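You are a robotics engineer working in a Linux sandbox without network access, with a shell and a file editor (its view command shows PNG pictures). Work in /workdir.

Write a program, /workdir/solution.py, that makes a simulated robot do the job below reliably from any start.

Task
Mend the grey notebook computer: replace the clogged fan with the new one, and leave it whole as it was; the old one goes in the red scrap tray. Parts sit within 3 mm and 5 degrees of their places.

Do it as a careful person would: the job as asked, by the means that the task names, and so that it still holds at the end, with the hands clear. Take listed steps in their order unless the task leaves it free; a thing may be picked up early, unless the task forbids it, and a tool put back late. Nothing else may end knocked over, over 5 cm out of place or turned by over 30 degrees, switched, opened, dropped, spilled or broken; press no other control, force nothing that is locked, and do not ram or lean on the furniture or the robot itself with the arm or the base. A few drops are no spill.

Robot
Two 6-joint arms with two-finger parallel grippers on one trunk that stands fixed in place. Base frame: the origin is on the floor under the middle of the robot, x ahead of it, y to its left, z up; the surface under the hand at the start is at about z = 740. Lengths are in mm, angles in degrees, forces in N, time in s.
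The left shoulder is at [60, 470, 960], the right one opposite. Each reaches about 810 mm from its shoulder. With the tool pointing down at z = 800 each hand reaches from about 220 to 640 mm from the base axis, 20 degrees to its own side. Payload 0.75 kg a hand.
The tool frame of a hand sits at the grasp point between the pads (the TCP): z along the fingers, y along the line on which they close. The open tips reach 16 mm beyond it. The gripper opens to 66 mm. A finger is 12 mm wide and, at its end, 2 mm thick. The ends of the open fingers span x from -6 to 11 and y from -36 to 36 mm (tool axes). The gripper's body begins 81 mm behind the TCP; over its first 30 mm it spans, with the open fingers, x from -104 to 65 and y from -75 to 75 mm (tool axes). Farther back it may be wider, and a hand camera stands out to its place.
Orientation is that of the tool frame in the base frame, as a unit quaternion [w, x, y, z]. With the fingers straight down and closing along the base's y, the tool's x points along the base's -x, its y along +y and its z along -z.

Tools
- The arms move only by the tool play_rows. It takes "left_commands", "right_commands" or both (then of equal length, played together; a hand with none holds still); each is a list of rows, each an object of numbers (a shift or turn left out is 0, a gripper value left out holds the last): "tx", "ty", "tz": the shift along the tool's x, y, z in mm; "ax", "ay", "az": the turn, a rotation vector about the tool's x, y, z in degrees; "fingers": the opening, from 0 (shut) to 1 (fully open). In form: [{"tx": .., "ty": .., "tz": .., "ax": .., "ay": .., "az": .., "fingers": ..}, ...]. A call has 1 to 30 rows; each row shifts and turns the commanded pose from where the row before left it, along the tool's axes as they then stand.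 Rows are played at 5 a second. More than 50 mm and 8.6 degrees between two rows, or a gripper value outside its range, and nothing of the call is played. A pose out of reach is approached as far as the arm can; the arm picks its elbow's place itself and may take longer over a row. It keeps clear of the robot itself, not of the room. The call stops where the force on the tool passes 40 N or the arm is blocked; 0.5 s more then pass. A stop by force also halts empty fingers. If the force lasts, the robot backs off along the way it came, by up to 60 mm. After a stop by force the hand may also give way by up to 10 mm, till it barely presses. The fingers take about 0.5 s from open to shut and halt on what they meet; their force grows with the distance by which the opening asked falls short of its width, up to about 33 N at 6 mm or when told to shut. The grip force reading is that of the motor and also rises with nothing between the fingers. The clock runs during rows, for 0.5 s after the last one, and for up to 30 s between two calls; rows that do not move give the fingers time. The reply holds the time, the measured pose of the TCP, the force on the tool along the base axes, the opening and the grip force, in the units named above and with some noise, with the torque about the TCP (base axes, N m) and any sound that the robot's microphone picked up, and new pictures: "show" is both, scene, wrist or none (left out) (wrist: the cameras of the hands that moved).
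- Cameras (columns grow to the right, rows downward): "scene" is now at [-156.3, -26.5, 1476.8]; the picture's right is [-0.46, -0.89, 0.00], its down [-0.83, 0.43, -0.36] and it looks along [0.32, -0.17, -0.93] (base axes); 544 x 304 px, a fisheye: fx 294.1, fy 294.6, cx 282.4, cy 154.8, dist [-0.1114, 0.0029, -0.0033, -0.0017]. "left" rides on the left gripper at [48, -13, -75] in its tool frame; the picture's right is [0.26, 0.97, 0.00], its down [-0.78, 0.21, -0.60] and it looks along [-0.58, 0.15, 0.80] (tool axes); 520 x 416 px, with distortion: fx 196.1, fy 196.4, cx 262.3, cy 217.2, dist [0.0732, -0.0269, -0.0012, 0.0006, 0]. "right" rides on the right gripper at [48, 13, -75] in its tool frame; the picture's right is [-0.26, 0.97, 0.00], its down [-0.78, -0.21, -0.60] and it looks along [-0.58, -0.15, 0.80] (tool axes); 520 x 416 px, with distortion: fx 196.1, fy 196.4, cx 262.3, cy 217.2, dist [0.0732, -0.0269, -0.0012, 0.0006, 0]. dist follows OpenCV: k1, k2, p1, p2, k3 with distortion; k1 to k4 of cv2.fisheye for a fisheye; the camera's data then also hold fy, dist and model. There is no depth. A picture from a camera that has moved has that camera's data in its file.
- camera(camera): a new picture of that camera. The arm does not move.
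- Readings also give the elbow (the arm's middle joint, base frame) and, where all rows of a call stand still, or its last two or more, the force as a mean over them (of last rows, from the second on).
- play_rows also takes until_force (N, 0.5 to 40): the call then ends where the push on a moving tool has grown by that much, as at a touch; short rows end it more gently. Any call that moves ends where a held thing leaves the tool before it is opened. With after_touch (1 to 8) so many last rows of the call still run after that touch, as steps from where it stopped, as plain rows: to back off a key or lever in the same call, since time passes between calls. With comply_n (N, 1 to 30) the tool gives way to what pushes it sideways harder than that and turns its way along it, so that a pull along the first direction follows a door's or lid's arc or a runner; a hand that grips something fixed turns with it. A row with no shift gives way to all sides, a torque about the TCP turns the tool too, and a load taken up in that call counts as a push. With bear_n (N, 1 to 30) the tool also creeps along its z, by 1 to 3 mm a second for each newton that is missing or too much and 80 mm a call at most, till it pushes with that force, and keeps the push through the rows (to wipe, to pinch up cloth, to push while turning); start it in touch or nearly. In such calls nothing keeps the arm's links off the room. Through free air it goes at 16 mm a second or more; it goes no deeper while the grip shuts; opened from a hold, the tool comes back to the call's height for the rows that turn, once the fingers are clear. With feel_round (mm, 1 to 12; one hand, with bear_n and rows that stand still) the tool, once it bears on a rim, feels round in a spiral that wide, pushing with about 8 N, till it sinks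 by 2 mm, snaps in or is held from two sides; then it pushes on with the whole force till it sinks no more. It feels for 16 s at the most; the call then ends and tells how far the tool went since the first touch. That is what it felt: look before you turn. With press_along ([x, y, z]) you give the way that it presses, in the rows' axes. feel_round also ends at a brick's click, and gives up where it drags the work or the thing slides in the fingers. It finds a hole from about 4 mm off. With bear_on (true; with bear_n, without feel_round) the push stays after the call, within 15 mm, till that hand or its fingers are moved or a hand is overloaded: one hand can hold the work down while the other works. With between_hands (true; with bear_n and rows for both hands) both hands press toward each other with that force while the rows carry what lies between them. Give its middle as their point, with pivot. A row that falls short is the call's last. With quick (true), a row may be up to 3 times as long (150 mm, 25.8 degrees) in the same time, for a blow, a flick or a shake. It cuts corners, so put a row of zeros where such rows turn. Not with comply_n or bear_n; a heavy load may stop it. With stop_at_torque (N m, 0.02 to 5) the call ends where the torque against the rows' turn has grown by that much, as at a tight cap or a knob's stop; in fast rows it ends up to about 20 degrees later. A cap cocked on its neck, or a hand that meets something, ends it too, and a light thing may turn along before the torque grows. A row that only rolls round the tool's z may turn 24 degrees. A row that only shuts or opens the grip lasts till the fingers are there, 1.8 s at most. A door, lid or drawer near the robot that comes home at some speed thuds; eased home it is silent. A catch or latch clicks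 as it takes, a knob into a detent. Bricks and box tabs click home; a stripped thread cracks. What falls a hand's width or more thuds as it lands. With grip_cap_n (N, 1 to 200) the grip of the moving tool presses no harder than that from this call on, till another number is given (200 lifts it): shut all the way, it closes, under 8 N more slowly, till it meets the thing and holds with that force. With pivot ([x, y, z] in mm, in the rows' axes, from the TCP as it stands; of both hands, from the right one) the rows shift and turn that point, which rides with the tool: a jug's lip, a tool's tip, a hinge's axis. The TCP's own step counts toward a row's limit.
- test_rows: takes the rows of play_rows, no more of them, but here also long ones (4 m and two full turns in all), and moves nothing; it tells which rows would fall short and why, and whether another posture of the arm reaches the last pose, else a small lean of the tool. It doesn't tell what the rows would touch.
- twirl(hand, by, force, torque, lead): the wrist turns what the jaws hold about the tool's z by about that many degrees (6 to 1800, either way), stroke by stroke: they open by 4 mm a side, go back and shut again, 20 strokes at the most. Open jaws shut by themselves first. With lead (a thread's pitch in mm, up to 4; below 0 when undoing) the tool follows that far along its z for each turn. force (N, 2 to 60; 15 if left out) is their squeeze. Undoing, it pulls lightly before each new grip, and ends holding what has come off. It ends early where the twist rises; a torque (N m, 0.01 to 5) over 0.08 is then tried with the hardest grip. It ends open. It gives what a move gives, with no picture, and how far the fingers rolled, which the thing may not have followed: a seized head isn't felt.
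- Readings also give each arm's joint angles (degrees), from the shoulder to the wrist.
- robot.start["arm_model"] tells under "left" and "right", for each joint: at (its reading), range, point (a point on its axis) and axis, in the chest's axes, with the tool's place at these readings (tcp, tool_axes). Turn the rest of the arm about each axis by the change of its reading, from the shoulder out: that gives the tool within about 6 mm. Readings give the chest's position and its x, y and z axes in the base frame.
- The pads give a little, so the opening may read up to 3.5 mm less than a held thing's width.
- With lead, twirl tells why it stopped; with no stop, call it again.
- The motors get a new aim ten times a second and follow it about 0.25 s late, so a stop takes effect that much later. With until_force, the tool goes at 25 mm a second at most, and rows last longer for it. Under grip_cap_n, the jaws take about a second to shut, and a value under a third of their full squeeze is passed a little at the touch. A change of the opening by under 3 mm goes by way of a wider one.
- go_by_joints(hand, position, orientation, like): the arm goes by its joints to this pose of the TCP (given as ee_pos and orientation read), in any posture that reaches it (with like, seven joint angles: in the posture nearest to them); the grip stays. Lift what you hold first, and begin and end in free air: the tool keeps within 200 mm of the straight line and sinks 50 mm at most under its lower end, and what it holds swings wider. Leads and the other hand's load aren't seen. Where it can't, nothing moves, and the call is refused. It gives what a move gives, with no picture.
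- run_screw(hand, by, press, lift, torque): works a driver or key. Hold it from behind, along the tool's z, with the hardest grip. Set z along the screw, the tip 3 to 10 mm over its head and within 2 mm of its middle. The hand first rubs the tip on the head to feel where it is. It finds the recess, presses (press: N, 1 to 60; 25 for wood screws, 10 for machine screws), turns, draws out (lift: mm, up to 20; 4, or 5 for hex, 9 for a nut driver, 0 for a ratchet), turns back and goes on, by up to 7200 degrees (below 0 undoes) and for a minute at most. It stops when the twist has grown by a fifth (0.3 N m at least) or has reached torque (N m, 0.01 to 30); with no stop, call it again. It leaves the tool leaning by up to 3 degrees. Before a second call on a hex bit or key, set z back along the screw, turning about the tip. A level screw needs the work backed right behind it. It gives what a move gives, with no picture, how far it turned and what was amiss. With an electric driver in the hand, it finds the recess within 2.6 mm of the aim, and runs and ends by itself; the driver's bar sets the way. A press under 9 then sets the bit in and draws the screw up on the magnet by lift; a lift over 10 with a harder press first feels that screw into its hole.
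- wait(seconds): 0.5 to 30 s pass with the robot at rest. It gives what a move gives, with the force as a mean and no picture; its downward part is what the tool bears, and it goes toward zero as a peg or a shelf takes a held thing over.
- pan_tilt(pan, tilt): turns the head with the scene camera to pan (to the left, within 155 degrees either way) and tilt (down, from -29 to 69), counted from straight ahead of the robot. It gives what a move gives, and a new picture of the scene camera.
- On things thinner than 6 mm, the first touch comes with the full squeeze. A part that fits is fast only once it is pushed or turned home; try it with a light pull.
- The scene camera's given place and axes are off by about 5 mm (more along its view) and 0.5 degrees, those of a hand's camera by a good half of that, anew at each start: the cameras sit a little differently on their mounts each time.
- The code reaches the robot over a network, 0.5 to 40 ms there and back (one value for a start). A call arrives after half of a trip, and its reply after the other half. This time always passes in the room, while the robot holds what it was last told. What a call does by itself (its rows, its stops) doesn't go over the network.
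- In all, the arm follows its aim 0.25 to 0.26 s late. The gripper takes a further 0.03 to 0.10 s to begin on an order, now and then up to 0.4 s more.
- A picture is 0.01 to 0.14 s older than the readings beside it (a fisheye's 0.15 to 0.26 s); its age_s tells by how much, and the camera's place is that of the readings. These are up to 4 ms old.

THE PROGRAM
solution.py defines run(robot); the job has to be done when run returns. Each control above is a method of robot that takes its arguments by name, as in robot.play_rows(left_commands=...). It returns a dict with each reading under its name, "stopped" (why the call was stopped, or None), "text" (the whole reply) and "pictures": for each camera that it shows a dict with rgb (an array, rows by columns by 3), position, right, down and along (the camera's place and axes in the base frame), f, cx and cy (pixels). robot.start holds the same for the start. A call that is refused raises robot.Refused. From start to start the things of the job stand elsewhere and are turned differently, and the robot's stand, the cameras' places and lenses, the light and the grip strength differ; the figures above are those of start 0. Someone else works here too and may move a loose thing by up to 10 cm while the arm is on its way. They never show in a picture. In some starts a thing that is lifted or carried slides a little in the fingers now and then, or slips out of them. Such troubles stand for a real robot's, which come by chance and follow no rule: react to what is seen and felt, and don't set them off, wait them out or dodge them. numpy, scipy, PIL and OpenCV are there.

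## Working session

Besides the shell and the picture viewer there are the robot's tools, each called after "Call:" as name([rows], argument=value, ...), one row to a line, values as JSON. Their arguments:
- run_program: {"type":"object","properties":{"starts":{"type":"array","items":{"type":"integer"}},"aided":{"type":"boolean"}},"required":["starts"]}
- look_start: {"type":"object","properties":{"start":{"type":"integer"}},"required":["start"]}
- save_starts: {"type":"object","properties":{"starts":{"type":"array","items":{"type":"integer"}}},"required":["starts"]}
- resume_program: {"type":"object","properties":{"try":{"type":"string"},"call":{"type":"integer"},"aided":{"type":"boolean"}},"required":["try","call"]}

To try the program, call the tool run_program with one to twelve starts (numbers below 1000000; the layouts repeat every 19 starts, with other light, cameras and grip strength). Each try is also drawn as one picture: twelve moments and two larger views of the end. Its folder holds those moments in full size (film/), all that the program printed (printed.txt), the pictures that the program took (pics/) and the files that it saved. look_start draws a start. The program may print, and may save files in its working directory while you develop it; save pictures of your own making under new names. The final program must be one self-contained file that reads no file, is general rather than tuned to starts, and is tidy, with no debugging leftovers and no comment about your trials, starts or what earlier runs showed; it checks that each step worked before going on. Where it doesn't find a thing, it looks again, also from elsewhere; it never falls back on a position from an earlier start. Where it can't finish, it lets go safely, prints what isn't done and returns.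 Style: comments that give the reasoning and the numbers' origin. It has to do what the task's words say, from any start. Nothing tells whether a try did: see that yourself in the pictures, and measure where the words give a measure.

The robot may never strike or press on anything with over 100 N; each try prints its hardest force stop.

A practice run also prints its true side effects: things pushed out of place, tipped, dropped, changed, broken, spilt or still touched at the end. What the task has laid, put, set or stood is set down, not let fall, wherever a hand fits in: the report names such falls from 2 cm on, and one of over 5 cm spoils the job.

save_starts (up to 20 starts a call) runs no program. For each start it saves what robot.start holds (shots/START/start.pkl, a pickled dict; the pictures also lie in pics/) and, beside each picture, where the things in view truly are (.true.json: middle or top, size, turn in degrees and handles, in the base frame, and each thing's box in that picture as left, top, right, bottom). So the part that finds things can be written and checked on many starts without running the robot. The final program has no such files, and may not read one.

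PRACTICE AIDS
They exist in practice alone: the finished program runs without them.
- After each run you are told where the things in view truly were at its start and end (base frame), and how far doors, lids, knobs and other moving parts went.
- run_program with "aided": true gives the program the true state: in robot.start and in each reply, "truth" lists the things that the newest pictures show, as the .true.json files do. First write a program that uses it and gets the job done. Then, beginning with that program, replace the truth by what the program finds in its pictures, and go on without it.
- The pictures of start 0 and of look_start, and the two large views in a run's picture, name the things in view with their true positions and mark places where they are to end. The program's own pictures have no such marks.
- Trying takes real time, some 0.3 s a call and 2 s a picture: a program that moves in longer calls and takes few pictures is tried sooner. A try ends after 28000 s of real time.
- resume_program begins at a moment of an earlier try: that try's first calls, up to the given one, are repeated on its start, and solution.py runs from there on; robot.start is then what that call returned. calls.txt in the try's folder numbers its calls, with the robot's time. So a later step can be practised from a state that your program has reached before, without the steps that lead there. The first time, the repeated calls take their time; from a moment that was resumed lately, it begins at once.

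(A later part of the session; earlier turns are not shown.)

```bash
cd /workdir && cat src/a_geom.py src/b_vision.py
```

```text
from itertools import product

import cv2
import numpy as np
from scipy.ndimage import distance_transform_edt, maximum_filter
from scipy.optimize import least_squares
from scipy.spatial.transform import Rotation


# ------------------------------------------------------------------ poses
# A pose is a 4 x 4 matrix; lengths are in mm and angles in degrees throughout.

def shift(x=0.0, y=0.0, z=0.0):
    pose = np.eye(4)
    pose[:3, 3] = x, y, z
    return pose


def turn(x=0.0, y=0.0, z=0.0):
    """The turn by a rotation vector."""
    pose = np.eye(4)
    pose[:3, :3] = cv2.Rodrigues(np.radians([x, y, z]))[0]
    return pose


def step(six):
    """The pose that is three shifts and a rotation vector away."""
    return shift(*six[:3]) @ turn(*six[3:])


def six_of(pose):
    """The inverse of step."""
    return np.r_[pose[:3, 3], Rotation.from_matrix(pose[:3, :3]).as_rotvec(degrees=True)]


def inv(pose):
    back = np.eye(4)
    back[:3, :3] = pose[:3, :3].T
    back[:3, 3] = -pose[:3, :3].T @ pose[:3, 3]
    return back


def apply(pose, points):
    return np.asarray(points, float) @ pose[:3, :3].T + pose[:3, 3]


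def yaw_of(pose):
    return np.degrees(np.arctan2(pose[1, 0], pose[0, 0]))


def tilt_of(pose):
    return np.degrees(np.arccos(np.clip(pose[2, 2], -1, 1)))


def flat(x, y, z, yaw=0.0):
    """The pose of a thing that lies level."""
    return shift(x, y, z) @ turn(z=yaw)


def length(vector):
    return float(np.linalg.norm(vector))


# ------------------------------------------------------------------ pictures

class View:
    """One picture: its lens, the pose of its camera, and the planes edges are sought in."""

    def __init__(self, picture):
        self.lens = picture
        self.pose = shift(*picture['position'])
        axes = np.column_stack([picture['right'], picture['down'], picture['along']])
        self.pose[:3, :3] = Rotation.from_matrix(axes).as_matrix()
        rgb = cv2.GaussianBlur(picture['rgb'].astype(np.float32), (0, 0), 0.6)
        r, g, b = cv2.split(rgb)
        self.grey = (r + g + b) / 3
        # Colour differences, so that neither a shadow nor the lamp's strength counts as an edge.
        # Red is capped, so that the shading within the tray does not either. Tan is the colour of
        # dust: redder than mat and notebook, but far less so than the tray.
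        red = r - (g + b) / 2
        self.planes = [self.grey, g - (r + b) / 2, b - r, np.minimum(red, 0.3 * self.grey.mean()),
                       np.minimum(red, 0.6 * self.grey - red)]
        # Contrast is judged against the brightness round about; the 12 levels keep the grain of
        # dark places from counting.
        self.level = cv2.GaussianBlur(self.grey, (0, 0), 4) + 12
        self.free = np.ones(self.grey.shape, np.uint8)

    def pixels(self, points):
        """Where points, given in the camera's frame, show; far outside if they do not."""
        lens = self.lens
        depth = np.maximum(points[..., 2], 1e-3)
        x, y = points[..., 0] / depth, points[..., 1] / depth
        r2 = x * x + y * y
        if lens['model'] == 'fisheye':
            r = np.sqrt(r2) + 1e-9
            angle = np.arctan(r)
            gain = angle * np.polyval(np.r_[lens['dist'][::-1], 1.0], angle * angle) / r
            x, y, valid = x * gain, y * gain, angle < 1.2
        else:
            k1, k2, p1, p2, k3 = lens['dist']
            gain = 1 + r2 * (k1 + r2 * (k2 + r2 * k3))
            x, y = (x * gain + 2 * p1 * x * y + p2 * (r2 + 2 * x * x),
                    y * gain + 2 * p2 * x * y + p1 * (r2 + 2 * y * y))
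            valid = r2 < 2.8  # farther out the lens polynomial folds back into the picture
        at = np.stack([lens['f'] * x + lens['cx'], lens['fy'] * y + lens['cy']], -1)
        return np.where(valid[..., None], at, -999.0)

    def cover(self, pose, solids, margin=3):
        """A copy of self.free without what these convex solids, at this pose, hide."""
        hidden = np.zeros_like(self.free)
        for corners in solids:
            points = apply(pose, corners)
            rays = points[:, :2] / np.maximum(points[:, 2:], 1.0)
            hull = cv2.convexHull(rays.astype(np.float32))[:, 0]
            # The lens bends straight sides, so they are drawn in short pieces.
            ring = np.concatenate([np.linspace(a, b, 12) for a, b in zip(hull, np.roll(hull, -1, 0))])
            radius = np.linalg.norm(ring, axis=1, keepdims=True)
            rim = self.pixels(np.c_[ring / np.maximum(1, radius / 1.6), np.ones(len(ring))])
            rim += ring * self.lens['f'] * np.maximum(0, 1 - 1.6 / radius)
            cv2.fillPoly(hidden, [np.round(rim).astype(np.int32)], 1)
        hidden = cv2.dilate(hidden, np.ones((2 * margin + 1,) * 2, np.uint8))
        return self.free & (1 - hidden)


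def sample(plane, at):
    """A plane's values at these pixels; 0 outside the picture."""
    flat_at = at.reshape(-1, 2).astype(np.float32)
    rows = -(-len(flat_at) // 1024)  # cv2.remap takes no side longer than 32767
    grid = np.resize(flat_at, (rows, 1024, 2))
    values = cv2.remap(plane, grid[..., 0], grid[..., 1], cv2.INTER_LINEAR)
    return values.ravel()[:len(flat_at)].reshape(at.shape[:-1])


# ------------------------------------------------------------------ shapes

GREY, GREEN, BLUE, RED, TAN = range(5)  # the planes of a View
DARK_LINE = 0  # an edge's sense is else +1 or -1: the plane rises or falls outward


class Shape:
    """Short pieces of the edges that a thing shows, in the thing's own frame."""

    def __init__(self):
        self.table = np.zeros((0, 12))

    def path(self, points, sense, plane=GREY, every=4.0, drop=0.0, ends=0.5, outward=None):
        """Add a polyline whose outer side is on its right, seen from above.

        drop is the height of the wall under it: where that wall faces the camera, its foot is the
        outline. With a drop of nan the edge is left out there.
        """
        points = np.asarray(points, float)
        run = np.r_[0, np.cumsum(np.linalg.norm(np.diff(points, axis=0), axis=1))]
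        count = max(1, int(round(run[-1] / every)))
        for s in (np.arange(count) + ends) / (count - 1 + 2 * ends) * run[-1]:
            k = min(np.searchsorted(run, s, 'right'), len(run) - 1)
            along = (points[k] - points[k - 1]) / (run[k] - run[k - 1])
            out = np.cross(along, [0, 0, 1.0]) if outward is None else np.array(outward, float)
            row = np.r_[points[k - 1] + along * (s - run[k - 1]), along, out / length(out),
                        sense, plane, drop]
            self.table = np.vstack([self.table, row])
        return self

    def box(self, x0, x1, y0, y1, z, sense, **how):
        corners = [(x0, y0, z), (x1, y0, z), (x1, y1, z), (x0, y1, z), (x0, y0, z)]
        for side in zip(corners, corners[1:]):
            self.path(side, sense, ends=0.8, **how)
        return self

    def arc(self, x, y, z, radius, sense, start=0, end=360, **how):
        angles = np.radians(np.linspace(start, end, 91))
        return self.path(np.c_[x + radius * np.cos(angles), y + radius * np.sin(angles),
                               np.full(91, z)], sense, **how)

    def dot(self, x, y, z):
        """A dark spot: it is a dark line whichever way it is crossed."""
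        for dx, dy in ((1, 0), (0, 1), (0.7, 0.7), (0.7, -0.7)):
            self.path([(x - dx, y - dy, z), (x + dx, y + dy, z)], DARK_LINE)
        return self

    def slot(self, x0, x1, y, z):
        """A vent slot along x: a dark line and its two ends."""
        self.path([(x0 + 2, y, z), (x1 - 2, y, z)], DARK_LINE, every=10)
        self.path([(x1, y - 0.5, z), (x1, y + 0.5, z)], 1)
        return self.path([(x0, y + 0.5, z), (x0, y - 0.5, z)], 1)

    def plus(self, other, pose=np.eye(4)):
        moved = other.table.copy()
        moved[:, :3] = apply(pose, moved[:, :3])
        moved[:, 3:6] = moved[:, 3:6] @ pose[:3, :3].T
        moved[:, 6:9] = moved[:, 6:9] @ pose[:3, :3].T
        both = Shape()
        both.table = np.vstack([self.table, moved])
        return both

    def seen(self, view, pose, free):
        """The pieces in sight at this pose (thing to camera): points, pixels, outward normals in
        the picture, senses and planes."""
        rows = self.table
        points = rows[:, :3].copy()
        facing = np.sum((inv(pose)[:3, 3] - points) * rows[:, 6:9], 1) > 0
        points[:, 2] -= np.where(facing, np.nan_to_num(rows[:, 11]), 0)
        at, ahead, out = (view.pixels(apply(pose, points + offset))
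                          for offset in (0, 0.1 * rows[:, 3:6], 0.1 * rows[:, 6:9]))
        normal = (ahead - at)[:, ::-1] * [1, -1]
        normal /= np.linalg.norm(normal, axis=1, keepdims=True) + 1e-12
        normal *= np.sign(np.sum(normal * (out - at), 1))[:, None]
        height, width = free.shape
        keep = (at > 4).all(1) & (at < [width - 5, height - 5]).all(1)
        keep &= ~(facing & np.isnan(rows[:, 11]))
        keep[keep] = free[at[keep, 1].astype(int), at[keep, 0].astype(int)] > 0
        return points[keep], at[keep], normal[keep], rows[keep, 9], rows[keep, 10]


def find_edges(view, at, normal, sense, plane, reach):
    """For each piece, how many pixels outward the picture has its edge, and whether it has one."""
    offsets = np.arange(-reach - 2, reach + 2.01, 0.5)
    across = at[:, None] + offsets[None, :, None] * normal[:, None]
    along = (normal[:, ::-1] * [1, -1])[:, None]
    profile = np.zeros(across.shape[:2])
    for k in np.unique(plane):
        these = plane == k
        profile[these] = sum(sample(view.planes[int(k)], across[these] + side * along[these])
                             for side in (-1, 0, 1)) / 3
    profile /= sample(view.level, at)[:, None]
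    rise = (profile[:, 5:-1] - profile[:, 1:-5]) * sense[:, None]
    dip = (profile[:, 6:] + profile[:, :-6]) / 2 - profile[:, 3:-3]
    response = np.where((sense == DARK_LINE)[:, None], 2 * dip, rise)
    before, here, after = response[:, :-2], response[:, 1:-1], response[:, 2:]
    offsets = offsets[4:-4]
    # Of the peaks take the strongest, but prefer near ones: vent slots all look alike.
    merit = np.sqrt(np.maximum(here, 0)) * (1 - 0.6 * np.abs(offsets) / reach)
    merit = np.where((here >= before) & (here > after), merit, 0)
    pick = np.arange(len(at)), merit.argmax(1)
    bend = np.minimum(before[pick] - 2 * here[pick] + after[pick], -1e-9)
    fine = np.clip(0.25 * (before[pick] - after[pick]) / bend, -0.25, 0.25)
    # 3 % of contrast is above the grain and below the faintest seam.
    return offsets[pick[1]] + fine, (merit[pick] > 0) & (here[pick] > 0.03)


class Fit:
    """Fitted parameters, how many pieces were in sight, and the share of them found on their place."""

    def __init__(self, values, count, share):
        self.values, self.count, self.share = values, count, share
        self.merit = count * share ** 3


def refine(view, shape, pose_of, spread, free, start=np.zeros(6), reaches=(5, 3, 2, 2)):
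    """Fit pose_of(d), the thing in the camera's frame, to the edges; spread is the prior on d."""
    d = np.array(start, float)
    prior = np.diag(1 / np.square(spread))
    for reach in reaches:
        points, at, normal, sense, plane = shape.seen(view, pose_of(d), free)
        if len(points) < 12:
            return Fit(d, len(points), 0.0)
        offset, found = find_edges(view, at, normal, sense, plane, reach)
        goal = np.sum(at * normal, 1) + offset

        def miss(six):
            return goal - np.sum(view.pixels(apply(pose_of(six), points)) * normal, 1)

        error = miss(d)
        slope = np.column_stack([(error - miss(d + 0.01 * e)) / 0.01 for e in np.eye(6)])
        for _ in range(4):
            # Cauchy weights. Neighbouring pieces err alike, so each counts as a whole pixel unsure.
            weight = found / (1 + (error / (0.3 * reach)) ** 2)
            d += np.linalg.solve(slope.T @ (slope * weight[:, None]) + prior,
                                 slope.T @ (weight * error) - prior @ d)
            error = miss(d)
    return Fit(d, len(points), float(np.mean(found & (np.abs(error) < 1.2))))


def search(view, shape, pose_of, spread, free, trials):
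    """Like refine, for a pose that may be several pixels off: it starts from the likeliest trials."""
    starts = [np.zeros(6), *likeliest(view, shape, pose_of, trials, free, 5)]
    return max((refine(view, shape, pose_of, spread, free, d, (8, 5, 3, 2, 2)) for d in starts),
               key=lambda fit: fit.merit)


def likeliest(view, shape, pose_of, trials, free, count):
    """Of many trial values, those few that lay the shape's light-dark edges best on the picture's."""
    points, _, normal, sense, plane = shape.seen(view, pose_of(np.zeros(6)), free)
    usable = np.flatnonzero(sense != DARK_LINE)
    usable = usable[::1 + len(usable) // 200]
    at = view.pixels(np.array([apply(pose_of(d), points[usable]) for d in trials]))
    score = np.zeros(len(trials))
    for k in np.unique(plane[usable]):
        these = plane[usable] == k
        smooth = cv2.GaussianBlur(view.planes[int(k)], (0, 0), 3)
        outward = normal[usable][these] * sense[usable][these, None]
        rise = sum(sample(np.gradient(smooth, axis=1 - axis) * free / view.level, at[:, these])
                   * outward[:, axis] for axis in (0, 1))
        score += np.tanh(rise / 0.02).sum(1)  # one strong edge must not outvote many fair ones
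    picks = []
    for _ in range(count):
        picks.append(np.argmax(score))
        apart = np.abs(np.sum((at - at[picks[-1]]) * normal[usable], -1)).mean(1)
        score[apart < 2.5] = -np.inf  # within so few pixels they would all end in the same fit
    return trials[picks]


def scan(view, shape, free, middle, radius, count):
    """The likeliest poses, at any yaw, of a thing that lies level within radius of middle.

    The picture is redrawn as a plan of the plane at the thing's mean height, and the directions
    of its edges are matched with the shape's.
    """
    rows = shape.table[shape.table[:, 9] != DARK_LINE]
    half = np.linalg.norm(rows[:, :2], axis=1).max()
    cell = max(2.0, half / 50)
    size = int(half / cell) + 2
    axis = span(cell * (size + radius // cell), cell)
    height = np.mean(rows[:, 2] - np.nan_to_num(rows[:, 11]) / 4)
    at = view.pixels(apply(inv(view.pose), grid(axis, axis, [height]) + middle))
    at = at.reshape(len(axis), len(axis), 2)
    shown = cv2.erode(sample(free, at), np.ones((3, 3), np.uint8))
    directions = {}
    for k in np.unique(rows[:, 10]):
        plan = cv2.GaussianBlur(sample(view.planes[int(k)], at), (0, 0), 1.0)
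        rise = np.array(np.gradient(plan)) / (sample(view.level, at) + 1)
        directions[k] = (rise * shown / np.sqrt(np.sum(rise ** 2, 0) + 0.03 ** 2)).astype(np.float32)
    yaws = np.arange(0, 360, np.degrees(2 * cell / half))  # steps that move the rim by two cells
    scores = np.zeros((len(yaws),) + shown.shape, np.float32)
    for score, yaw in zip(scores, yaws):
        cells = np.round(apply(turn(z=yaw), rows[:, :3])[:, :2] / cell).astype(int) + size
        outward = apply(turn(z=yaw), rows[:, 6:9]) * rows[:, 9:10]
        for k, maps in directions.items():
            for side in (0, 1):
                kernel = np.zeros((2 * size + 1,) * 2, np.float32)
                np.add.at(kernel, tuple(cells.T), outward[:, side] * (rows[:, 10] == k))
                score += cv2.filter2D(maps[side], -1, kernel, borderType=cv2.BORDER_CONSTANT)
    scores = scores[:, size:-size, size:-size]
    peak = (scores == maximum_filter(scores, 7, mode=('wrap', 'nearest', 'nearest'))) & (scores > 0)
    best = np.argwhere(peak)[np.argsort(-scores[peak])[:count]]
    return [shift(*middle) @ flat(axis[i + size], axis[j + size], 0, yaws[k]) for k, i, j in best]


def grid(*axes):
    return np.stack(np.meshgrid(*axes, indexing='ij'), -1).reshape(-1, len(axes)).astype(float)


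def span(half, every):
    return np.arange(-half, half + every / 2, every)
```

```bash
cd /workdir && cat src/c_kin.py src/d_things.py src/e_arm.py
```

```text
# ------------------------------------------------------------------ the arms' build
# The lengths are those between the axes in robot.start['arm_model']. sign is +1 for the left arm.

SHOULDER = np.array([60.0, 470.0, 960.0])
CRANK, UPPER_ARM, FOREARM, HAND = 60.0, 300.0, 300.0, 199.75
DOWN = turn(y=180)  # fingers straight down, closing along y, the camera on the robot's side


def tool_pose(sign, q):
    return (shift(*SHOULDER * [1, sign, 1]) @ turn(z=-sign * q[0]) @ turn(y=q[1])
            @ shift(CRANK, 0, UPPER_ARM) @ turn(y=q[2]) @ shift(z=FOREARM)
            @ turn(z=-sign * q[3]) @ turn(y=q[4]) @ shift(z=HAND) @ turn(z=-sign * q[5]))


def wrist_of(sign, pose):
    """From the shoulder to the wrist, with the tool at this pose."""
    return apply(pose, [0, 0, -HAND]) - SHOULDER * [1, sign, 1]


def joints_for(sign, pose):
    """The inverse of tool_pose, with the elbow up; a pose too far off gives the stretched arm."""
    wrist = wrist_of(sign, pose)
    upper = np.hypot(CRANK, UPPER_ARM)
    bend = np.arccos(np.clip((wrist @ wrist - upper ** 2 - FOREARM ** 2) / (2 * upper * FOREARM), -1, 1))
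    lean = (np.arctan2(length(wrist[:2]), wrist[2])
            - np.arctan2(FOREARM * np.sin(bend), upper + FOREARM * np.cos(bend)))
    pan, lean, bend, crank = np.degrees([np.arctan2(wrist[1], wrist[0]), lean, bend,
                                         np.arctan2(CRANK, UPPER_ARM)])
    rest = inv(turn(z=pan) @ turn(y=lean + bend)) @ pose
    twist, pitch, roll = Rotation.from_matrix(rest[:3, :3]).as_euler('ZYZ', degrees=True)
    return np.array([-sign * pan, lean - crank, bend + crank, -sign * twist, pitch, -sign * roll])


# ------------------------------------------------------------------ the things
# Sizes were measured in the hand cameras' pictures. The notebook's frame sits in the middle of
# its upturned underside, a part's frame in the middle of the face that it lies on.

TABLE, TOP = 740.0, 778.0  # heights of the bench and of the notebook's underside
BAY = shift(35, -75, 0)    # the middle of the hatch's opening
TIP = np.array([4.0, 0.0, 16.0])  # between the fingers' ends, in the tool's frame


def notebook_shape():
    shape = Shape()
    for a, b in (((122, -160), (122, 160)), ((107, 175), (-107, 175)),
                 ((-122, 160), (-122, -160)), ((-107, -175), (107, -175))):
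        shape.path([(*a, -1), (*b, -1)], 1, GREEN, every=10, drop=np.nan)
    for x, y in ((106.3, 160.2), (106.3, -161.5), (-108.2, 160.2), (-108.2, -161.5),
                 (-10.7, 15.3), (-10.0, 159.9)):
        shape.dot(x, y, 0)  # screws
    for y in 21.2 + 6.01 * np.arange(22):
        shape.slot(67.2, 99.1, y, 0)
    shape.box(-22.3, 6.2, 47.6, 123.2, 0, -1, every=5)                # label
    shape.box(-106.1, -36.0, -109.1, 109.1, 0, DARK_LINE, every=5)    # battery
    shape.box(-100.0, -90.5, 118.4, 158.1, 2.9, 1, drop=2.9)          # three feet
    shape.box(-100.0, -90.5, -158.1, -118.4, 2.9, 1, drop=2.9)
    shape.box(29.4, 40.9, 71.2, 130.4, 8.8, 1, drop=8.8)
    return shape.plus(Shape().box(-53.1, 53.1, -67.0, 67.0, 0, 1), BAY)


def hatch_shape():
    shape = Shape().box(-5.8, 5.8, -29.9, 29.9, 12.3, 1, drop=9.3)  # the rib that it is lifted by
    for y in span(40.12, 5.35):
        shape.slot(12.8, 40.4, y, 3).slot(-40.4, -12.8, y, 3)
    return shape


def clamp_shape():
    shape = Shape()
    for side in (-1, 1):
        shape.path([(4.8 * side, -26 * side, 10.3), (4.8 * side, 26 * side, 10.3)], -1, BLUE,
                   every=3, drop=9)
        shape.arc(0, 33 * side, 10, 5.9, -1, 90 * side - 105, 90 * side + 105, plane=BLUE,
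                  every=1.5, drop=8.3)
    return shape


def fan_shapes(sense, plane):
    """The round end with the two ears that go over the pins, and the square outlet end at +x."""
    wall = dict(sense=sense, plane=plane, every=3, drop=11)
    ears = Shape().path([(-26.7, 11.5, 11), (-26.7, -11.5, 11)], ends=0.8, **wall)
    ears.arc(-11.4, 11.5, 11, 15.3, start=125, end=180, **wall)
    ears.arc(-11.4, -11.5, 11, 15.3, start=180, end=235, **wall)
    for side in (-1, 1):
        ears.arc(-16, 33 * side, 2.6, 5.6, sense, 90 * side - 110, 90 * side + 110, plane=plane,
                 every=2, drop=2.6)
    outlet = Shape()
    corners = (-8, -26.8, 11), (26.8, -26.8, 11), (26.8, 26.8, 11), (-8, 26.8, 11)
    for side in zip(corners, corners[1:]):
        outlet.path(side, ends=0.8, **wall)
    return ears, outlet


def finger_shape(width):
    """The three edges of each dark finger that stand out against the room, in the tool's frame."""
    shape = Shape()
    for side in (-1, 1):
        for ends, out, every in (([(9.29, 3.43, 13), (13.69, 12.02, -8)], (1, 1, 0), 2.3),
                                 ([(-2.04, 0.31, 12), (-18.93, 4.96, -35)], (-1, -1, 0), 3.1),
                                 ([(7, 0.06, 15.63), (1, 0.06, 15.63)], (0, -1, 1), 1.2)):
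            shape.path(np.add(ends, [0, width / 2, 0]) * [1, side, 1], 1, every=every,
                       outward=np.multiply(out, [1, side, 1]))
    return shape


def finger_solids(width):
    """Each finger as two convex pieces, from three cross-sections."""
    solids = []
    for side in (-1, 1):
        end, middle, root = (grid(xs, side * (width / 2 + np.array(ys)), zs) for xs, ys, zs in (
            ((-2, 10), (0.3, 2.5), [16]), ((-19, 20), (5, 23), [-35]), ((-23, 27), (7, 27), [-43, -78])))
        solids += [np.vstack([end, middle]), np.vstack([middle, root])]
    return solids


# The underside of the hand's body, in the tool's frame; the camera stands 11 mm proud of it.
HAND_BODY = np.vstack([grid((-104, -20, 65), (-75, 0, 75), [-81]), grid([65], (-25, 25), [-70])])
# The open hand as test_rows takes it: the fingers' ends, the rails they run on, motor and camera.
HAND_OUTLINE = np.vstack([grid((-2, 10), (-36, 36), [16]), grid((-14, 18), (-75, 75), (-81, -111)),
                          grid([-29], (-30, 30), (-81, -111)), grid([63], (-25, 25), (-70, -111))])


class Thing:
    """A loose thing, and where it was last seen.

    size is its box. alike is the turn after which it looks the same. rim is an outline that
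    shows only on the green mat; it helps to find the thing but not to measure it.
    """

    def __init__(self, name, shape, size, alike, rim=Shape()):
        self.name, self.shape, self.size, self.alike = name, shape, np.array(size, float), alike
        self.sought = shape.plus(rim)
        self.corners = grid((-0.5, 0.5), (-0.5, 0.5), (0, 1)) * size
        self.pose = None
        self.lost = False  # whether it has to be found anew
        self.not_at = []   # where a closer look did not bear out a sighting from afar

    def looks_right(self, view, pose):
        """Whether what fits the shape at this pose is this thing, and not one of the same shape."""
        return True


class Part(Thing):
    """A thing that is taken up.

    width is what the fingers span and opening how wide they come. They end at tip_height over its
    base, at one of holds: an x, a y and the yaw of the hand. seat is its place in the notebook,
    and lead how far over that it first meets pins or rim.
    """

    def __init__(self, name, shape, size, alike, width, opening, tip_height, holds, seat, lead, **more):
        super().__init__(name, shape, size, alike, **more)
        self.width, self.opening, self.tip_height, self.holds = width, opening, tip_height, holds
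        self.seat, self.lead = seat, lead
        self.narrow = width + 8  # the least opening that the arm's errors allow
        self.ears = []       # holds that serve only to draw it along
        self.bad_grips = []  # the grips that have failed on it where it now lies

    def grip(self, x, y, yaw, lean):
        """The tool's pose in the part's frame. It leans about the line on which the fingers close,
        so both pads stay level; the lower corner of their 12 mm ends keeps tip_height."""
        height = self.tip_height + 6 * abs(np.sin(np.radians(lean)))
        return flat(x, y, height, yaw) @ turn(y=lean) @ DOWN @ shift(*-TIP)


class Fan(Part):
    """The clogged fan is dusty all over; the new one is nearly black, with a white hub."""

    def __init__(self, name, dusty):
        self.dusty = dusty
        ears, outlet = fan_shapes(-1, TAN) if dusty else fan_shapes(1, GREY)
        shape = ears.arc(0, 0, 10.8, 21.1, 1, every=5 if dusty else 3)  # with the intake
        if dusty:
            shape, rim = shape.plus(outlet), Shape()
        else:  # its outlet end is lost against the bay's black wall
            shape, rim = shape.arc(0, 0, 10.5, 7.2, -1, every=1.5), outlet
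        # Across the middle, or as far beside it as the sides run straight and the ears allow.
        holds = [*grid((0, 15), [0], (0, 180)), *grid([0], (0, 8, -8), (90, -90))]
        super().__init__(name, shape, (54, 78, 11), 360, width=54, opening=66, tip_height=2.5,
                         holds=holds, seat=shift(43, -75, -25), lead=17, rim=rim)
        # 3 mm beyond an ear's middle the fingers clear the housing; they can turn toward its round end.
        self.ears = [(-16, 36 * side, yaw + skew * side)
                     for skew, side, yaw in product((10, 30, -10), (1, -1), (90, -90))]

    def looks_right(self, view, pose):
        rings = (Shape().arc(0, 0, 11, radius, 1, every=2).table[:, :3] for radius in (24, 3))
        housing, hub = (np.median(sample(view.grey, view.pixels(apply(inv(view.pose) @ pose, ring))))
                        for ring in rings)
        return (housing > 0.38 * hub) == self.dusty  # it is about 0.8 with dust and 0.2 without


# ------------------------------------------------------------------ moving an arm

class Trouble(Exception):
    """A step did not work; it is begun anew from a fresh look."""


# Each hand camera in its tool's frame, as the pictures' data give it.
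MOUNTS = {'left': step([48.36, -12.89, -74.49, -31.15, -23.98, 72.43]),
          'right': step([48.31, 12.68, -75.53, -25.69, -33.37, 100.79])}
REACH = 588.0  # shoulder to wrist; the stretched arm has 606 and is hard to steer
STAND = 182.0  # test_rows lets no part of the hand come nearer than x = 179 to the robot's stand
# Friction lets each joint rest this far to either side of where its load alone would put it.
# These are a little under what the readings show, so that making up for them never overshoots.
PLAY = np.array([0.13, 1.0, 0.28, 0.08, 0.2, 0.1])
STIFFNESS = np.array([5.9, 5.9, 5.9, 0.7, 0.7, 0.7])  # N m for each degree that a joint is held back
DRAG = 2.5  # what friction alone reads as, in newtons, while the hand goes down


class Arm:
    """One arm. Its poses are true ones: the joints' readings plus the offsets that pictures show."""

    def __init__(self, robot, side):
        self.robot, self.side = robot, side
        self.sign = 1 if side == 'left' else -1
        self.offsets = np.zeros(6)
        self.mount = MOUNTS[side]
        self.sag = np.array([0, 1.1, 0.4, 0, -0.1, 0])  # the middle of each joint's play; moves correct it
        self.aim = None              # the joints as commanded; rows are relative, so it is tracked
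        self.part = self.held = None  # what the hand holds, and its pose in the tool's frame
        self.latched = False          # whether the last sound of a catch was that of its taking
        self.read(robot.start)

    def read(self, reply):
        pose = shift(*reply[self.side + '_ee_pos'])
        pose[:3, :3] = Rotation.from_quat(np.roll(reply[self.side + '_orientation'], -1)).as_matrix()
        self.q = joints_for(self.sign, pose)  # finer than the joints' own readings
        self.width = reply[self.side + '_width']
        self.force = reply[self.side + '_contact_force'][2]
        heard = str(reply.get('heard'))
        if 'snap' in heard or 'pop' in heard:
            self.latched = heard.rfind('snap') > heard.rfind('pop')
        if self.part:
            self.part.pose = self.pose @ self.held
            if self.width < self.part.width - 5:  # the pads give by 3.5 mm at the most
                self.part = None

    @property
    def pose(self):
        return tool_pose(self.sign, self.q + self.offsets)

    def joints(self, pose):
        return joints_for(self.sign, pose) - self.offsets

    def overhang(self, pose):
        """By how much the hand, as the robot reckons it, or its load would be too near the stand."""
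        points = apply(tool_pose(self.sign, self.joints(pose)), HAND_OUTLINE)
        if self.part:
            points = np.vstack([points, apply(pose @ self.held, self.part.corners)])
        return max(0, STAND - points[:, 0].min())

    def bottom(self, pose):
        """The height of the lowest corner of the held part, or of the fingers' ends, at this pose."""
        return apply(pose @ self.held, self.part.corners)[:, 2].min() if self.part else apply(pose, TIP)[2]

    def strain(self, pose):
        """How ill a pose suits the arm: 0 to about 2, or infinite where it is out of reach."""
        q = self.joints(pose)
        stretch = length(wrist_of(self.sign, pose))
        # The wrist's joints end at 126 and 175 degrees; near 0 its first and last line up.
        if stretch > REACH or not 18 < q[4] < 118 or abs(q[3]) > 80 or abs(q[5]) > 165:
            return np.inf
        return np.inf if self.overhang(pose) else max(0, stretch - 565) / 15 + abs(q[5]) / 300

    def within_reach(self, pose):
        """This pose, drawn toward the shoulder as far as need be."""
        wrist = wrist_of(self.sign, pose)
        return shift(*wrist[:2] * min(0, (REACH - 15) / length(wrist) - 1)) @ pose

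    def row(self, start, end):
        six = six_of(inv(tool_pose(self.sign, start)) @ tool_pose(self.sign, end))
        return dict(zip(('tx', 'ty', 'tz', 'ax', 'ay', 'az'), map(float, six)))

    def allowed(self, pose):
        """Whether the robot lets the hand come down to this pose, clear of its own body."""
        above = self.joints(self.within_reach(shift(40, 0, 130) @ pose))
        high = joints_for(self.sign, shift(z=max(0, 930 - self.pose[2, 3])) @ tool_pose(self.sign, self.aim))
        way = [self.aim, *np.linspace(high, above, 5), self.joints(pose)]
        rows = [self.row(a, b) for a, b in zip(way, way[1:])]
        return 'fall short' not in self.robot.test_rows(**{self.side + '_commands': rows})['text']

    def jump(self, pose):
        """Go by the joints. That takes an absolute pose, so afterwards the command is known."""
        aim = self.joints(pose)
        pose = tool_pose(self.sign, aim)
        self.read(self.robot.go_by_joints(
            hand=self.side, position=pose[:3, 3].tolist(), like=np.insert(aim, 2, 0).tolist(),
            orientation=np.roll(Rotation.from_matrix(pose[:3, :3]).as_quat(), 1).tolist()))
        self.aim = aim

    def play(self, aims, opening=None, rest=1):
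        """Command these joint values in turn, then stand still for some rows."""
        rows, part = [], self.part
        for aim in aims:
            whole = np.array(list(self.row(self.aim, aim).values()))
            way = np.linspace(self.aim, aim, 2 + int(max(length(whole[:3]) / 45, length(whole[3:]) / 8)))
            rows += [self.row(a, b) for a, b in zip(way, way[1:])]
            self.aim = aim
        rows += [{} for _ in range(rest)]
        if opening is not None:
            rows[0]['fingers'] = opening / 66
        for first in range(0, len(rows), 30):
            reply = self.robot.play_rows(**{self.side + '_commands': rows[first:first + 30]})
            self.read(reply)
            if part is not self.part:
                self.regain(f'the {part.name} slipped from the fingers')
            if reply['stopped']:
                self.regain(f"the {self.side} arm was stopped: {reply['stopped']}")
        if np.abs(self.q - self.aim).max() > 6:  # twice what sag and a firm push come to
            self.regain(f'the {self.side} arm fell short')

    def regain(self, why):
        """After a stop the command is unknown: go straight up into free air, and set it anew."""
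        for _ in range(8):
            if apply(self.pose, TIP)[2] < TOP + 25:
                row = dict(zip(('tx', 'ty', 'tz'), map(float, 7 * self.pose[2, :3])))
                self.read(self.robot.play_rows(**{self.side + '_commands': [row] * 3}))
        self.aim = self.q - self.sag
        self.jump(self.within_reach(shift(z=10) @ self.pose))
        raise Trouble(why)

    def steer(self, pose, pace=30.0, opening=None):
        """Command a straight line to pose, about pace mm a row, making up for the joints' play."""
        if length(wrist_of(self.sign, pose)) > REACH + 10:
            raise Trouble(f'the {self.side} arm does not reach so far')
        start, begin, goal = self.pose, self.q, self.joints(pose)
        way = pose[:3, 3] - start[:3, 3]
        count = 1 + int(1.3 * max(length(way) / pace, np.abs(goal - begin)[3:].max() / 6))
        aims, lag, mark, sense = [], begin - self.aim, begin, np.zeros(6)
        for share in (1 - np.cos(np.pi * np.arange(1, count + 1) / count)) / 2:  # eased: no overshoot
            # The tool turns as it would by its joints, so never through the wrist's stop. That
            # tips what a leaning hand holds, so the hand goes higher by as much as it dips.
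            there = tool_pose(self.sign, begin + share * (goal - begin) + self.offsets)
            there[:3, 3] = start[:3, 3] + share * way
            dip = (1 - share) * self.bottom(start) + share * self.bottom(pose) - self.bottom(there)
            q = self.joints(shift(self.overhang(there), 0, max(0, dip)) @ there)
            turning = np.abs(q - mark) > 0.07  # less is the readings' noise
            sense = np.where(turning, np.sign(q - mark), sense)
            mark = np.where(turning, q, mark)
            play = PLAY * [1, length(wrist_of(self.sign, there)[:2]) / 450, 1, 1, 1, 1]  # grows with load
            due = np.where(sense != 0, self.sag - sense * play, lag)
            if not aims and np.abs(due - lag).max() > 0.8:
                aims.append(begin - due)  # the shoulder turns back: take up its play before setting off
            aims.append(q - due)
        self.play(aims, opening)
        if abs(self.force) < 7:  # a load would pass for sag
            lag = self.q - self.aim
            at_edge = (self.q - begin) * sense > 0.15
            self.sag = np.where(at_edge, lag + sense * play, np.clip(self.sag, lag - play, lag + play))

    def move(self, pose, pace=30.0, opening=None, within=7.0):
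        """Steer to pose until the TCP is within so many mm of it, seen from above."""
        for _ in range(5):
            self.steer(pose, pace, opening)
            high = self.pose[2, 3] - pose[2, 3]
            if abs(high) < 4:
                if length(self.pose[:2, 3] - pose[:2, 3]) < within:
                    return
                pose = shift(z=min(high, 0)) @ pose  # rising by a little would stir up all the play

    def rise(self, height, pace=30.0):
        """Go straight up until the fingers' ends are at this height."""
        up = height - apply(self.pose, TIP)[2]
        if up > 4:
            self.move(self.within_reach(shift(z=up) @ self.pose), pace)

    def press(self, more):
        """Press straight down by so many newtons more. To command a lower place would not do:
        the soft joints would push the work sideways about as hard as downward."""
        here = tool_pose(self.sign, self.q)[2, 3]
        levers = np.array([here - tool_pose(self.sign, self.q + e)[2, 3] for e in np.eye(6)]) / np.radians(1000)
        self.play([self.aim + more * levers / STIFFNESS])

    def relax(self):
        """Command the joints to where they are, so that nothing springs when the fingers open.
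        A catch lets go as soon as a gripping hand eases off, so on it a light push is kept."""
        if not self.latched:
            self.play([self.q - self.sag])
        elif self.force > 15:
            self.press(12 - self.force)

    def lower(self, pose, depth=0.0, push=5.0, stride=2.0, guided=-np.inf):
        """Feel down to pose and up to depth beyond it, until the hand bears push newtons or a
        catch takes. Below the height guided, pins or a rim lead the hand, and steering against them
        would only wind it up."""
        for _ in range(60):
            height = self.pose[2, 3] - pose[2, 3]
            if self.force - DRAG > push or self.latched or height + depth < 0.7:
                break
            down = min(stride, height + depth)
            if self.force - DRAG > 3.5:
                self.press(4)
            elif height < guided:
                self.play([self.aim + self.joints(shift(z=-down) @ self.pose) - self.q])
            else:
                self.steer(shift(z=height - down) @ pose)

    def fingers(self, opening):
        self.play([], opening, rest=4)
```

```bash
cd /workdir && sed -n 1,330p src/f_job.py
```

```text
# ------------------------------------------------------------------ the job

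TRAVEL = 835.0  # for empty fingers: 45 mm over the highest thing on the bench
CARRY = 798.0   # for a carried part's base: 11 mm over the notebook's tall foot
TRIES = 8
BENCH = grid(np.arange(150, 850, 5), np.arange(-550, 850, 5), [TABLE]).reshape(140, -1, 3)  # a map's cells


def apart(a, b):
    """How far two poses lie apart, seen from above."""
    return length(a[:2, 3] - b[:2, 3])


def level(pose, height):
    return flat(pose[0, 3], pose[1, 3], height, yaw_of(pose))


class Job:
    def __init__(self, robot):
        self.robot = robot
        self.left, self.right = self.arms = Arm(robot, 'left'), Arm(robot, 'right')
        self.notebook, self.notebook_shape = None, notebook_shape()
        self.notebook_lost = False
        self.scene, self.scene_error = None, np.eye(4)  # the newest overview, and how its camera is off
        self.mat = None  # which cells of BENCH it shows bare
        across = (0, 0, 90), (0, 0, -90)
        self.hatch = Part('service hatch', hatch_shape(), (106, 134, 13), 180, width=12, opening=34,
                          tip_height=4.5, holds=across, seat=BAY @ shift(z=-3), lead=3,
                          rim=Shape().box(-53, 53, -67, 67, 3, 1, plane=GREEN, drop=3))
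        self.clamp = Part('fan clamp', clamp_shape(), (12, 78, 10), 180, width=10, opening=32,
                          tip_height=2.5, holds=across, seat=shift(27, -75, -14), lead=6)
        self.old_fan, self.new_fan = Fan('clogged fan', dusty=True), Fan('new fan', dusty=False)
        self.tray = Thing('scrap tray', Shape().box(-61, 61, -71, 71, 28, -1, plane=RED, every=5, drop=28),
                          (122, 142, 28), 180)
        self.parts = self.hatch, self.clamp, self.old_fan, self.new_fan
        self.things = *self.parts, self.tray

    # -------------------------------------------------------------- seeing

    def fit_mount(self, arm, picture):
        """Find how the camera really sits on the hand, from the fingers that it sees."""
        view = View(picture)
        fit = search(view, finger_shape(arm.width), lambda d: inv(step(d) @ MOUNTS[arm.side]),
                     (3, 3, 4, 0.3, 0.3, 0.3), view.free, grid(span(9, 3), span(6, 2), span(9, 3), *[[0]] * 3))
        arm.mount = step(fit.values) @ MOUNTS[arm.side]
        return fit.share > 0.85

    def picture(self, camera):
        return self.robot.camera(camera=camera)['pictures'][camera]

    def look(self, arm, spread=0.5):
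        """Take a hand's picture. The notebook in it shows where the hand truly is; view.sure tells
        whether it did. spread is by how many degrees the joints' offsets may have changed."""
        view = View(self.picture(arm.side))
        view.free = view.cover(inv(arm.mount), finger_solids(arm.width), 2)
        free = view.cover(inv(arm.pose @ arm.mount), [apply(thing.pose, thing.corners)
                                                      for thing in self.things if thing.pose is not None])

        def pose_of(d):
            return inv(tool_pose(arm.sign, arm.q + arm.offsets + d) @ arm.mount) @ self.notebook

        fit = refine(view, self.notebook_shape, pose_of, [spread] * 6, free)
        # The bay's stepped rim can hold a fit some mm off its place, so any but a near perfect
        # one has to stand up to a search. The wrist's offsets change most.
        dice = np.random.default_rng(0)
        for width in (1, 2, 1.5):
            if fit.count >= 40 and fit.share < 0.92:
                trials = dice.normal(size=(3000, 6)) * [0.6, 0.4, 0.5, 1, 0.8, 1] * spread * width
                other = search(view, self.notebook_shape, pose_of, [spread] * 6, free, trials)
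                if other.count >= 40 and other.share > fit.share + 0.04:
                    fit = other
        view.sure = fit.count >= 40 and fit.share > 0.65
        if view.sure:
            arm.offsets = arm.offsets + fit.values
        elif fit.count >= 80 and fit.share < 0.45:
            self.notebook_lost = True
            raise Trouble('the notebook is not where it was')
        view.pose = arm.pose @ arm.mount
        return view

    def overview(self):
        """Take the scene camera's picture, with both arms out of its way."""
        for arm in self.arms:
            self.park(arm)
        self.scene = View(self.picture('scene'))
        self.scene.pose = self.scene.pose @ self.scene_error
        at = self.scene.pixels(apply(inv(self.scene.pose), BENCH))
        green = sample(self.scene.planes[GREEN], at) / (sample(self.scene.level, at) + 1)
        # The green mat is most of the bench. The robot's stand hides it up to about x = 250.
        self.mat = (green > np.percentile(green, 75) / 2) | (BENCH[..., 0] < 255)

    def best_fit(self, view, shape, poses, spread, looks_right=lambda view, pose: True):
        """The best fit that starts from one of these poses, and the pose that it ends at."""
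        best = Fit(None, 0, 0.0), None
        for pose in poses:
            fit = refine(view, shape, lambda d: inv(view.pose) @ pose @ step(d), spread, view.free,
                         reaches=(6, 4, 3, 2, 2))
            if fit.merit > best[0].merit and looks_right(view, pose @ step(fit.values)):
                best = fit, pose @ step(fit.values)
        return best

    def find_notebook(self):
        """Find the notebook in the overview; what lies in or on it has gone with it."""
        shape = self.notebook_shape
        if self.notebook is None or apart(self.hatch.pose, self.notebook @ BAY) < 5:
            shape = shape.plus(self.hatch.shape, self.hatch.seat)
        for pan in (0, 25, -25):
            self.robot.pan_tilt(pan=pan, tilt=52)
            self.robot.wait(seconds=2)  # for the head to come to rest
            self.overview()
            poses = scan(self.scene, shape, self.scene.free, (400, 50 + 8 * pan, TOP), 300, 3)
            fit, pose = self.best_fit(self.scene, shape, poses, (5, 5, 0.01, 0.01, 0.01, 5))
            if fit.share > 0.4:  # no more is asked, since this camera does not resolve the slots
                break
        else:
            raise Trouble('the notebook is not in sight')
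        for part in self.parts:
            if part.pose is not None and TABLE + 8 < part.pose[2, 3] < TOP + 8:
                part.pose = level(pose, TOP) @ inv(self.notebook) @ part.pose
        self.notebook, self.notebook_lost = level(pose, TOP), False

    def survey(self):
        """Find the things, and how far the cameras and each arm's joints are off their readings."""
        for arm in self.arms:
            known = self.fit_mount(arm, self.robot.start['pictures'][arm.side])
            if arm.aim is None:
                arm.jump(self.rest(arm))
            for yaw in (0, 40, -40):
                if not known:
                    self.go_over(arm, self.rest(arm) @ turn(z=yaw))
                    known = self.fit_mount(arm, self.picture(arm.side))
        self.find_notebook()
        first = self.notebook
        self.hatch.pose = first @ self.hatch.seat
        seen = []
        for arm, x, y, yaw in ((self.right, -50, -190, 90), (self.right, -40, -130, 20),
                               (self.left, -40, 100, 0), (self.left, -20, -60, 70)):
            self.go_over(arm, arm.within_reach(first @ flat(x, y, 110, yaw) @ DOWN))
            if self.look(arm, spread=2).sure:
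                seen.append((arm, arm.q, inv(arm.pose) @ first))
        if {arm for arm, _, _ in seen} != set(self.arms):
            raise Trouble('a hand camera does not find the notebook')

        # The scene camera's error has gone into the offsets, where it would mislead the arms far
        # from the notebook. So share it out: the shoulders and elbows read truer than the wrists.
        def misses(x):
            offsets = dict(zip(self.arms, (x[:6], x[6:12])))
            notebook = first @ flat(x[12], x[13], 0, x[14])
            return np.r_[x / ([1, 0.4, 0.5, 2, 1.5, 2.5] * 2 + [8, 8, 0.7]), np.ravel([
                six_of(inv(notebook) @ tool_pose(arm.sign, q + offsets[arm]) @ pose) / [2, 2, 2, 0.4, 0.4, 0.4]
                for arm, q, pose in seen])]

        x = least_squares(misses, np.zeros(15)).x
        self.left.offsets, self.right.offsets = x[:6], x[6:12]
        self.notebook = first @ flat(x[12], x[13], 0, x[14])
        for part in (self.hatch, self.clamp, self.old_fan):
            part.pose = self.notebook @ part.seat
        view = self.scene
        fit = search(view, self.notebook_shape, lambda d: inv(view.pose @ step(d)) @ self.notebook,
                     (6, 6, 9, 0.6, 0.6, 0.6), view.free, grid(span(16, 4), span(16, 4), *[[0]] * 4))
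        view.pose, self.scene_error = view.pose @ step(fit.values), self.scene_error @ step(fit.values)
        self.seek(self.new_fan)
        self.seek(self.tray)

    def see(self, view, thing, radius):
        """Find a thing in a hand's picture, within radius of where it was. It may lie askew."""
        poses = [thing.pose, *scan(view, thing.sought, view.free, thing.pose[:3, 3], radius, 6)]
        spread = 5, 5, 5, 3, 3, 10
        fit, pose = self.best_fit(view, thing.shape, poses, spread, thing.looks_right)
        if thing.alike == 360 and 0 < fit.share < 0.87:  # a fan's hub and intake fit at any turn
            poses = [pose @ turn(z=yaw) for yaw in range(0, 360, 10)]
            fit, pose = self.best_fit(view, thing.shape, poses, spread, thing.looks_right)
        if fit.share < 0.55 or fit.count < 0.3 * len(thing.shape.table):
            return False
        # Hatch and clamp look the same either way round, but are to go back as they were.
        thing.pose = pose @ turn(z=thing.alike * round(yaw_of(inv(pose) @ thing.pose) / thing.alike))
        thing.lost, thing.not_at = False, []
        return True

    def sight(self, view, thing, middle, radius, share):
        """Pick a thing out from afar, on the bench or on or in the notebook."""
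        poses = [pose for height in (TABLE, TOP - 25, TOP)
                 for pose in scan(view, thing.sought, view.free, (*middle, height), radius, 8)
                 if all(apart(pose, other) > 30 for other in thing.not_at)
                 and abs(self.ground(pose[:3, 3]) - height) < 7]
        fit, pose = self.best_fit(view, thing.sought, poses, (5, 5, 2, 2, 2, 10), thing.looks_right)
        if fit.share < share or fit.count < 0.6 * len(thing.sought.table):
            return False
        thing.pose = pose
        return True

    def seek(self, thing):
        """Look for a thing all over the bench: in the newest overview, then with the hands' cameras."""
        if self.sight(self.scene, thing, (400, 50), 480, 0.55 + 0.1 * len(thing.not_at)):
            return
        for x, y in ((300, -130), (300, 130), (300, -330), (300, 330), (430, -130), (430, 130), (300, 530)):
            arm = self.left if y > 0 else self.right
            self.go_over(arm, arm.within_reach(shift(x, y, 930) @ DOWN))
            if self.sight(self.look(arm), thing, (x - 20, y), 180, 0.7):
                return
        raise Trouble(f'the {thing.name} is not in sight')

    def find(self, thing):
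        """See a thing from close by, with the nearer hand; if it has gone, seek it."""
        for _ in range(4):
            x, y, _ = thing.pose[:3, 3]
            z = self.ground([x, y, 0])
            thing.pose = level(thing.pose, min(z + 11, thing.pose[2, 3]))
            arm = self.left if y > (-40 if z > TABLE else 30) else self.right
            for height, radius in ((90, 60), (170, 130)):
                self.go_over(arm, arm.within_reach(shift(max(x, 265), y, z + height) @ DOWN))
                if self.see(self.look(arm), thing, radius):
                    return
            thing.not_at.append(thing.pose)
            self.overview()
            self.seek(thing)
        raise Trouble(f'the {thing.name} is not in sight')

    def see_held(self, arm, view):
        """Measure how the part sits in the hand. The pads keep it midway between them and square
        to them, but it can slide along them and swing about the line on which they close."""
        part, held = arm.part, arm.held

        def held_at(d):
            return shift(*TIP) @ step(d) @ shift(*-TIP) @ held

        fit = search(view, part.shape, lambda d: inv(arm.mount) @ held_at(d), (5, 1, 4, 1, 5, 1.5), view.free,
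                     grid(span(24, 2), [0], span(6, 2), [0], span(24, 4), [0]))
        # A part that has swung far is not held level again, lest the hand's body come down first.
        # Setting it down swings it back.
        if fit.share < 0.55 or apply(inv(held_at(fit.values)), HAND_BODY)[:, 2].min() < 8:
            return False
        arm.held = held_at(fit.values)
        part.pose = arm.pose @ arm.held
        return True

    # -------------------------------------------------------------- choosing places and grips

    def ground(self, points, without=None):
        """The height of what lies under these points; with a part given, other loose things count."""
        points = np.asarray(points, float)

        def inside(pose, x, y):
            return (np.abs(apply(inv(pose), points)[..., :2]) < (x, y)).all(-1)

        height = np.where(inside(self.notebook, 122, 175), TOP, TABLE)
        height = np.where(inside(self.notebook @ BAY, 48, 62), TOP - 25, height)
        if without:
            wall = inside(self.tray.pose, 62, 72) & ~inside(self.tray.pose, 54, 64)
            height = np.where(wall, TABLE + 28, height)
            for x, y, half in ((27, -42, (3, 3)), (27, -108, (3, 3)), (80, -75, (7, 62))):  # pins, heat sink
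                height = np.maximum(height, inside(self.notebook @ shift(x, y), *half) * (TOP - 8))
            for part in self.parts:
                if part is not without and part.pose[2, 3] < without.pose[2, 3] + 5:
                    top = part.pose[2, 3] + part.size[2]
                    height = np.maximum(height, inside(part.pose, *part.size[:2] / 2) * top)
        return height

    def cramped(self, part, pose, opening=None):
        """How deep the open hand, at this pose and up to 3 mm beside it, would reach into things."""
        end, middle = np.split(finger_solids((opening or part.opening) + 6)[0], 2)
        edges = np.linspace(end, middle, 12)
        finger = np.linspace(edges[:, :2], edges[:, 2:], 6).reshape(-1, 3)
        points = apply(pose, np.vstack([finger, finger * [1, -1, 1], HAND_BODY]))
        return max(0.0, np.max(self.ground(points, part) - points[:, 2]))

    def clutter(self):
        """A map of how far each cell lies within something that is none of the job's things, such
        as the leaflet or the wall. One overview does not tell their heights."""
        known = self.ground(BENCH) > TABLE
        for thing in self.things:
            known |= np.linalg.norm(BENCH - thing.pose[:3, 3], axis=-1) < length(thing.size) / 2
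        # From the head, the notebook's 38 mm of height hide about as much of the mat behind it.
        return 5 * distance_transform_edt(~self.mat & (5 * distance_transform_edt(~known) > 45))

    def grips(self, arm, part, start, goal, awkward=False):
        """The grips by which this arm can take the part from start to goal, with their costs.
        Awkward ones are off its middle, lean far, open narrowly, or come skew and turn it."""
        holds, leans, skews = part.holds, (0, 10, -10, 20, -20, 30, -30, 40, -40), (0, 12, -12)
        if not awkward:
            holds, leans, skews = [hold for hold in holds if not any(hold[:2])], leans[:7], skews[:1]
        if part.alike == 360 and any(apart(pose, self.notebook @ part.seat) < 8 and pose[2, 3] < TOP - 15
                                     for pose in (start, goal)):
            # In its seat a fan has the heat sink at its outlet and the pins close beside the
            # fingers, and the camera must see its ears.
            holds, leans, skews = holds[:1], leans[:3], skews[:1]
        clutter = self.clutter()
        found = []
        for (x, y, yaw), lean, skew in product(holds, leans, skews):
            grip = part.grip(x, y, yaw + skew, lean)
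            cost = (abs(lean) + abs(skew) + np.hypot(x, y)) / 10 + 0.5 * (yaw != holds[0][2])
            cost += sum(abs(grip[:3, 1] @ bad[:3, 1]) > 0.7 for bad in part.bad_grips)
            for pose, opening in ((start @ grip, part.narrow if awkward else None), (goal @ grip, None)):
                cost += arm.strain(pose)
                if cost == np.inf:
                    break
                cells = (apply(pose, HAND_BODY) - BENCH[0, 0])[:, 1::-1] / 5
                cost += 3 * self.cramped(part, pose, opening) + sample(clutter, cells).max() / 10
            else:
                found.append((cost, grip))
        return sorted(found, key=lambda option: option[0])

    def choose_grip(self, arm, part, goal, awkward=False):
        """The best grip that the robot allows, or None. A cost of 7 is a hand that leans 30
        degrees at the end of its reach, or whose fingers may just touch something."""
        for cost, grip in self.grips(arm, part, part.pose, goal, awkward)[:10]:
            if cost < (30 if awkward else 7):
                self.park(self.other(arm))
                if arm.allowed(part.pose @ grip) and arm.allowed(goal @ grip):
                    return grip
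        return None

    def room(self, part):
        """A map of how far each cell of the bench is from anything but this part."""
        free = self.mat | (np.linalg.norm(BENCH - part.pose[:3, 3], axis=-1) < length(part.size) / 2 + 10)
        return 5 * distance_transform_edt(free & (self.ground(BENCH, part) == TABLE))

    def parking(self, part):
        """Where to lay a part that goes back later: beyond the notebook's left end, the clamp
        alongside it and the hatch farther out. At x = 350 the hand still stands upright so near
        its shoulder, and keeps well clear of the back of the bench."""
        y, yaw = (345, 0) if part is self.hatch else (225, 90)
        wish = [350, apply(self.notebook, [0, y, 0])[1], TABLE]
        footprint = np.abs(apply(turn(z=yaw), part.size)[:2]) // 10 * 2 + 1
        room = cv2.erode(self.room(part), np.ones(footprint.astype(int), np.uint8))
        cost = np.linalg.norm(BENCH - wish, axis=-1) + 10 * np.maximum(0, 30 - room)
        return flat(*BENCH.reshape(-1, 3)[np.argmin(cost + 1e4 * (BENCH[..., 0] < 350))], yaw)
```

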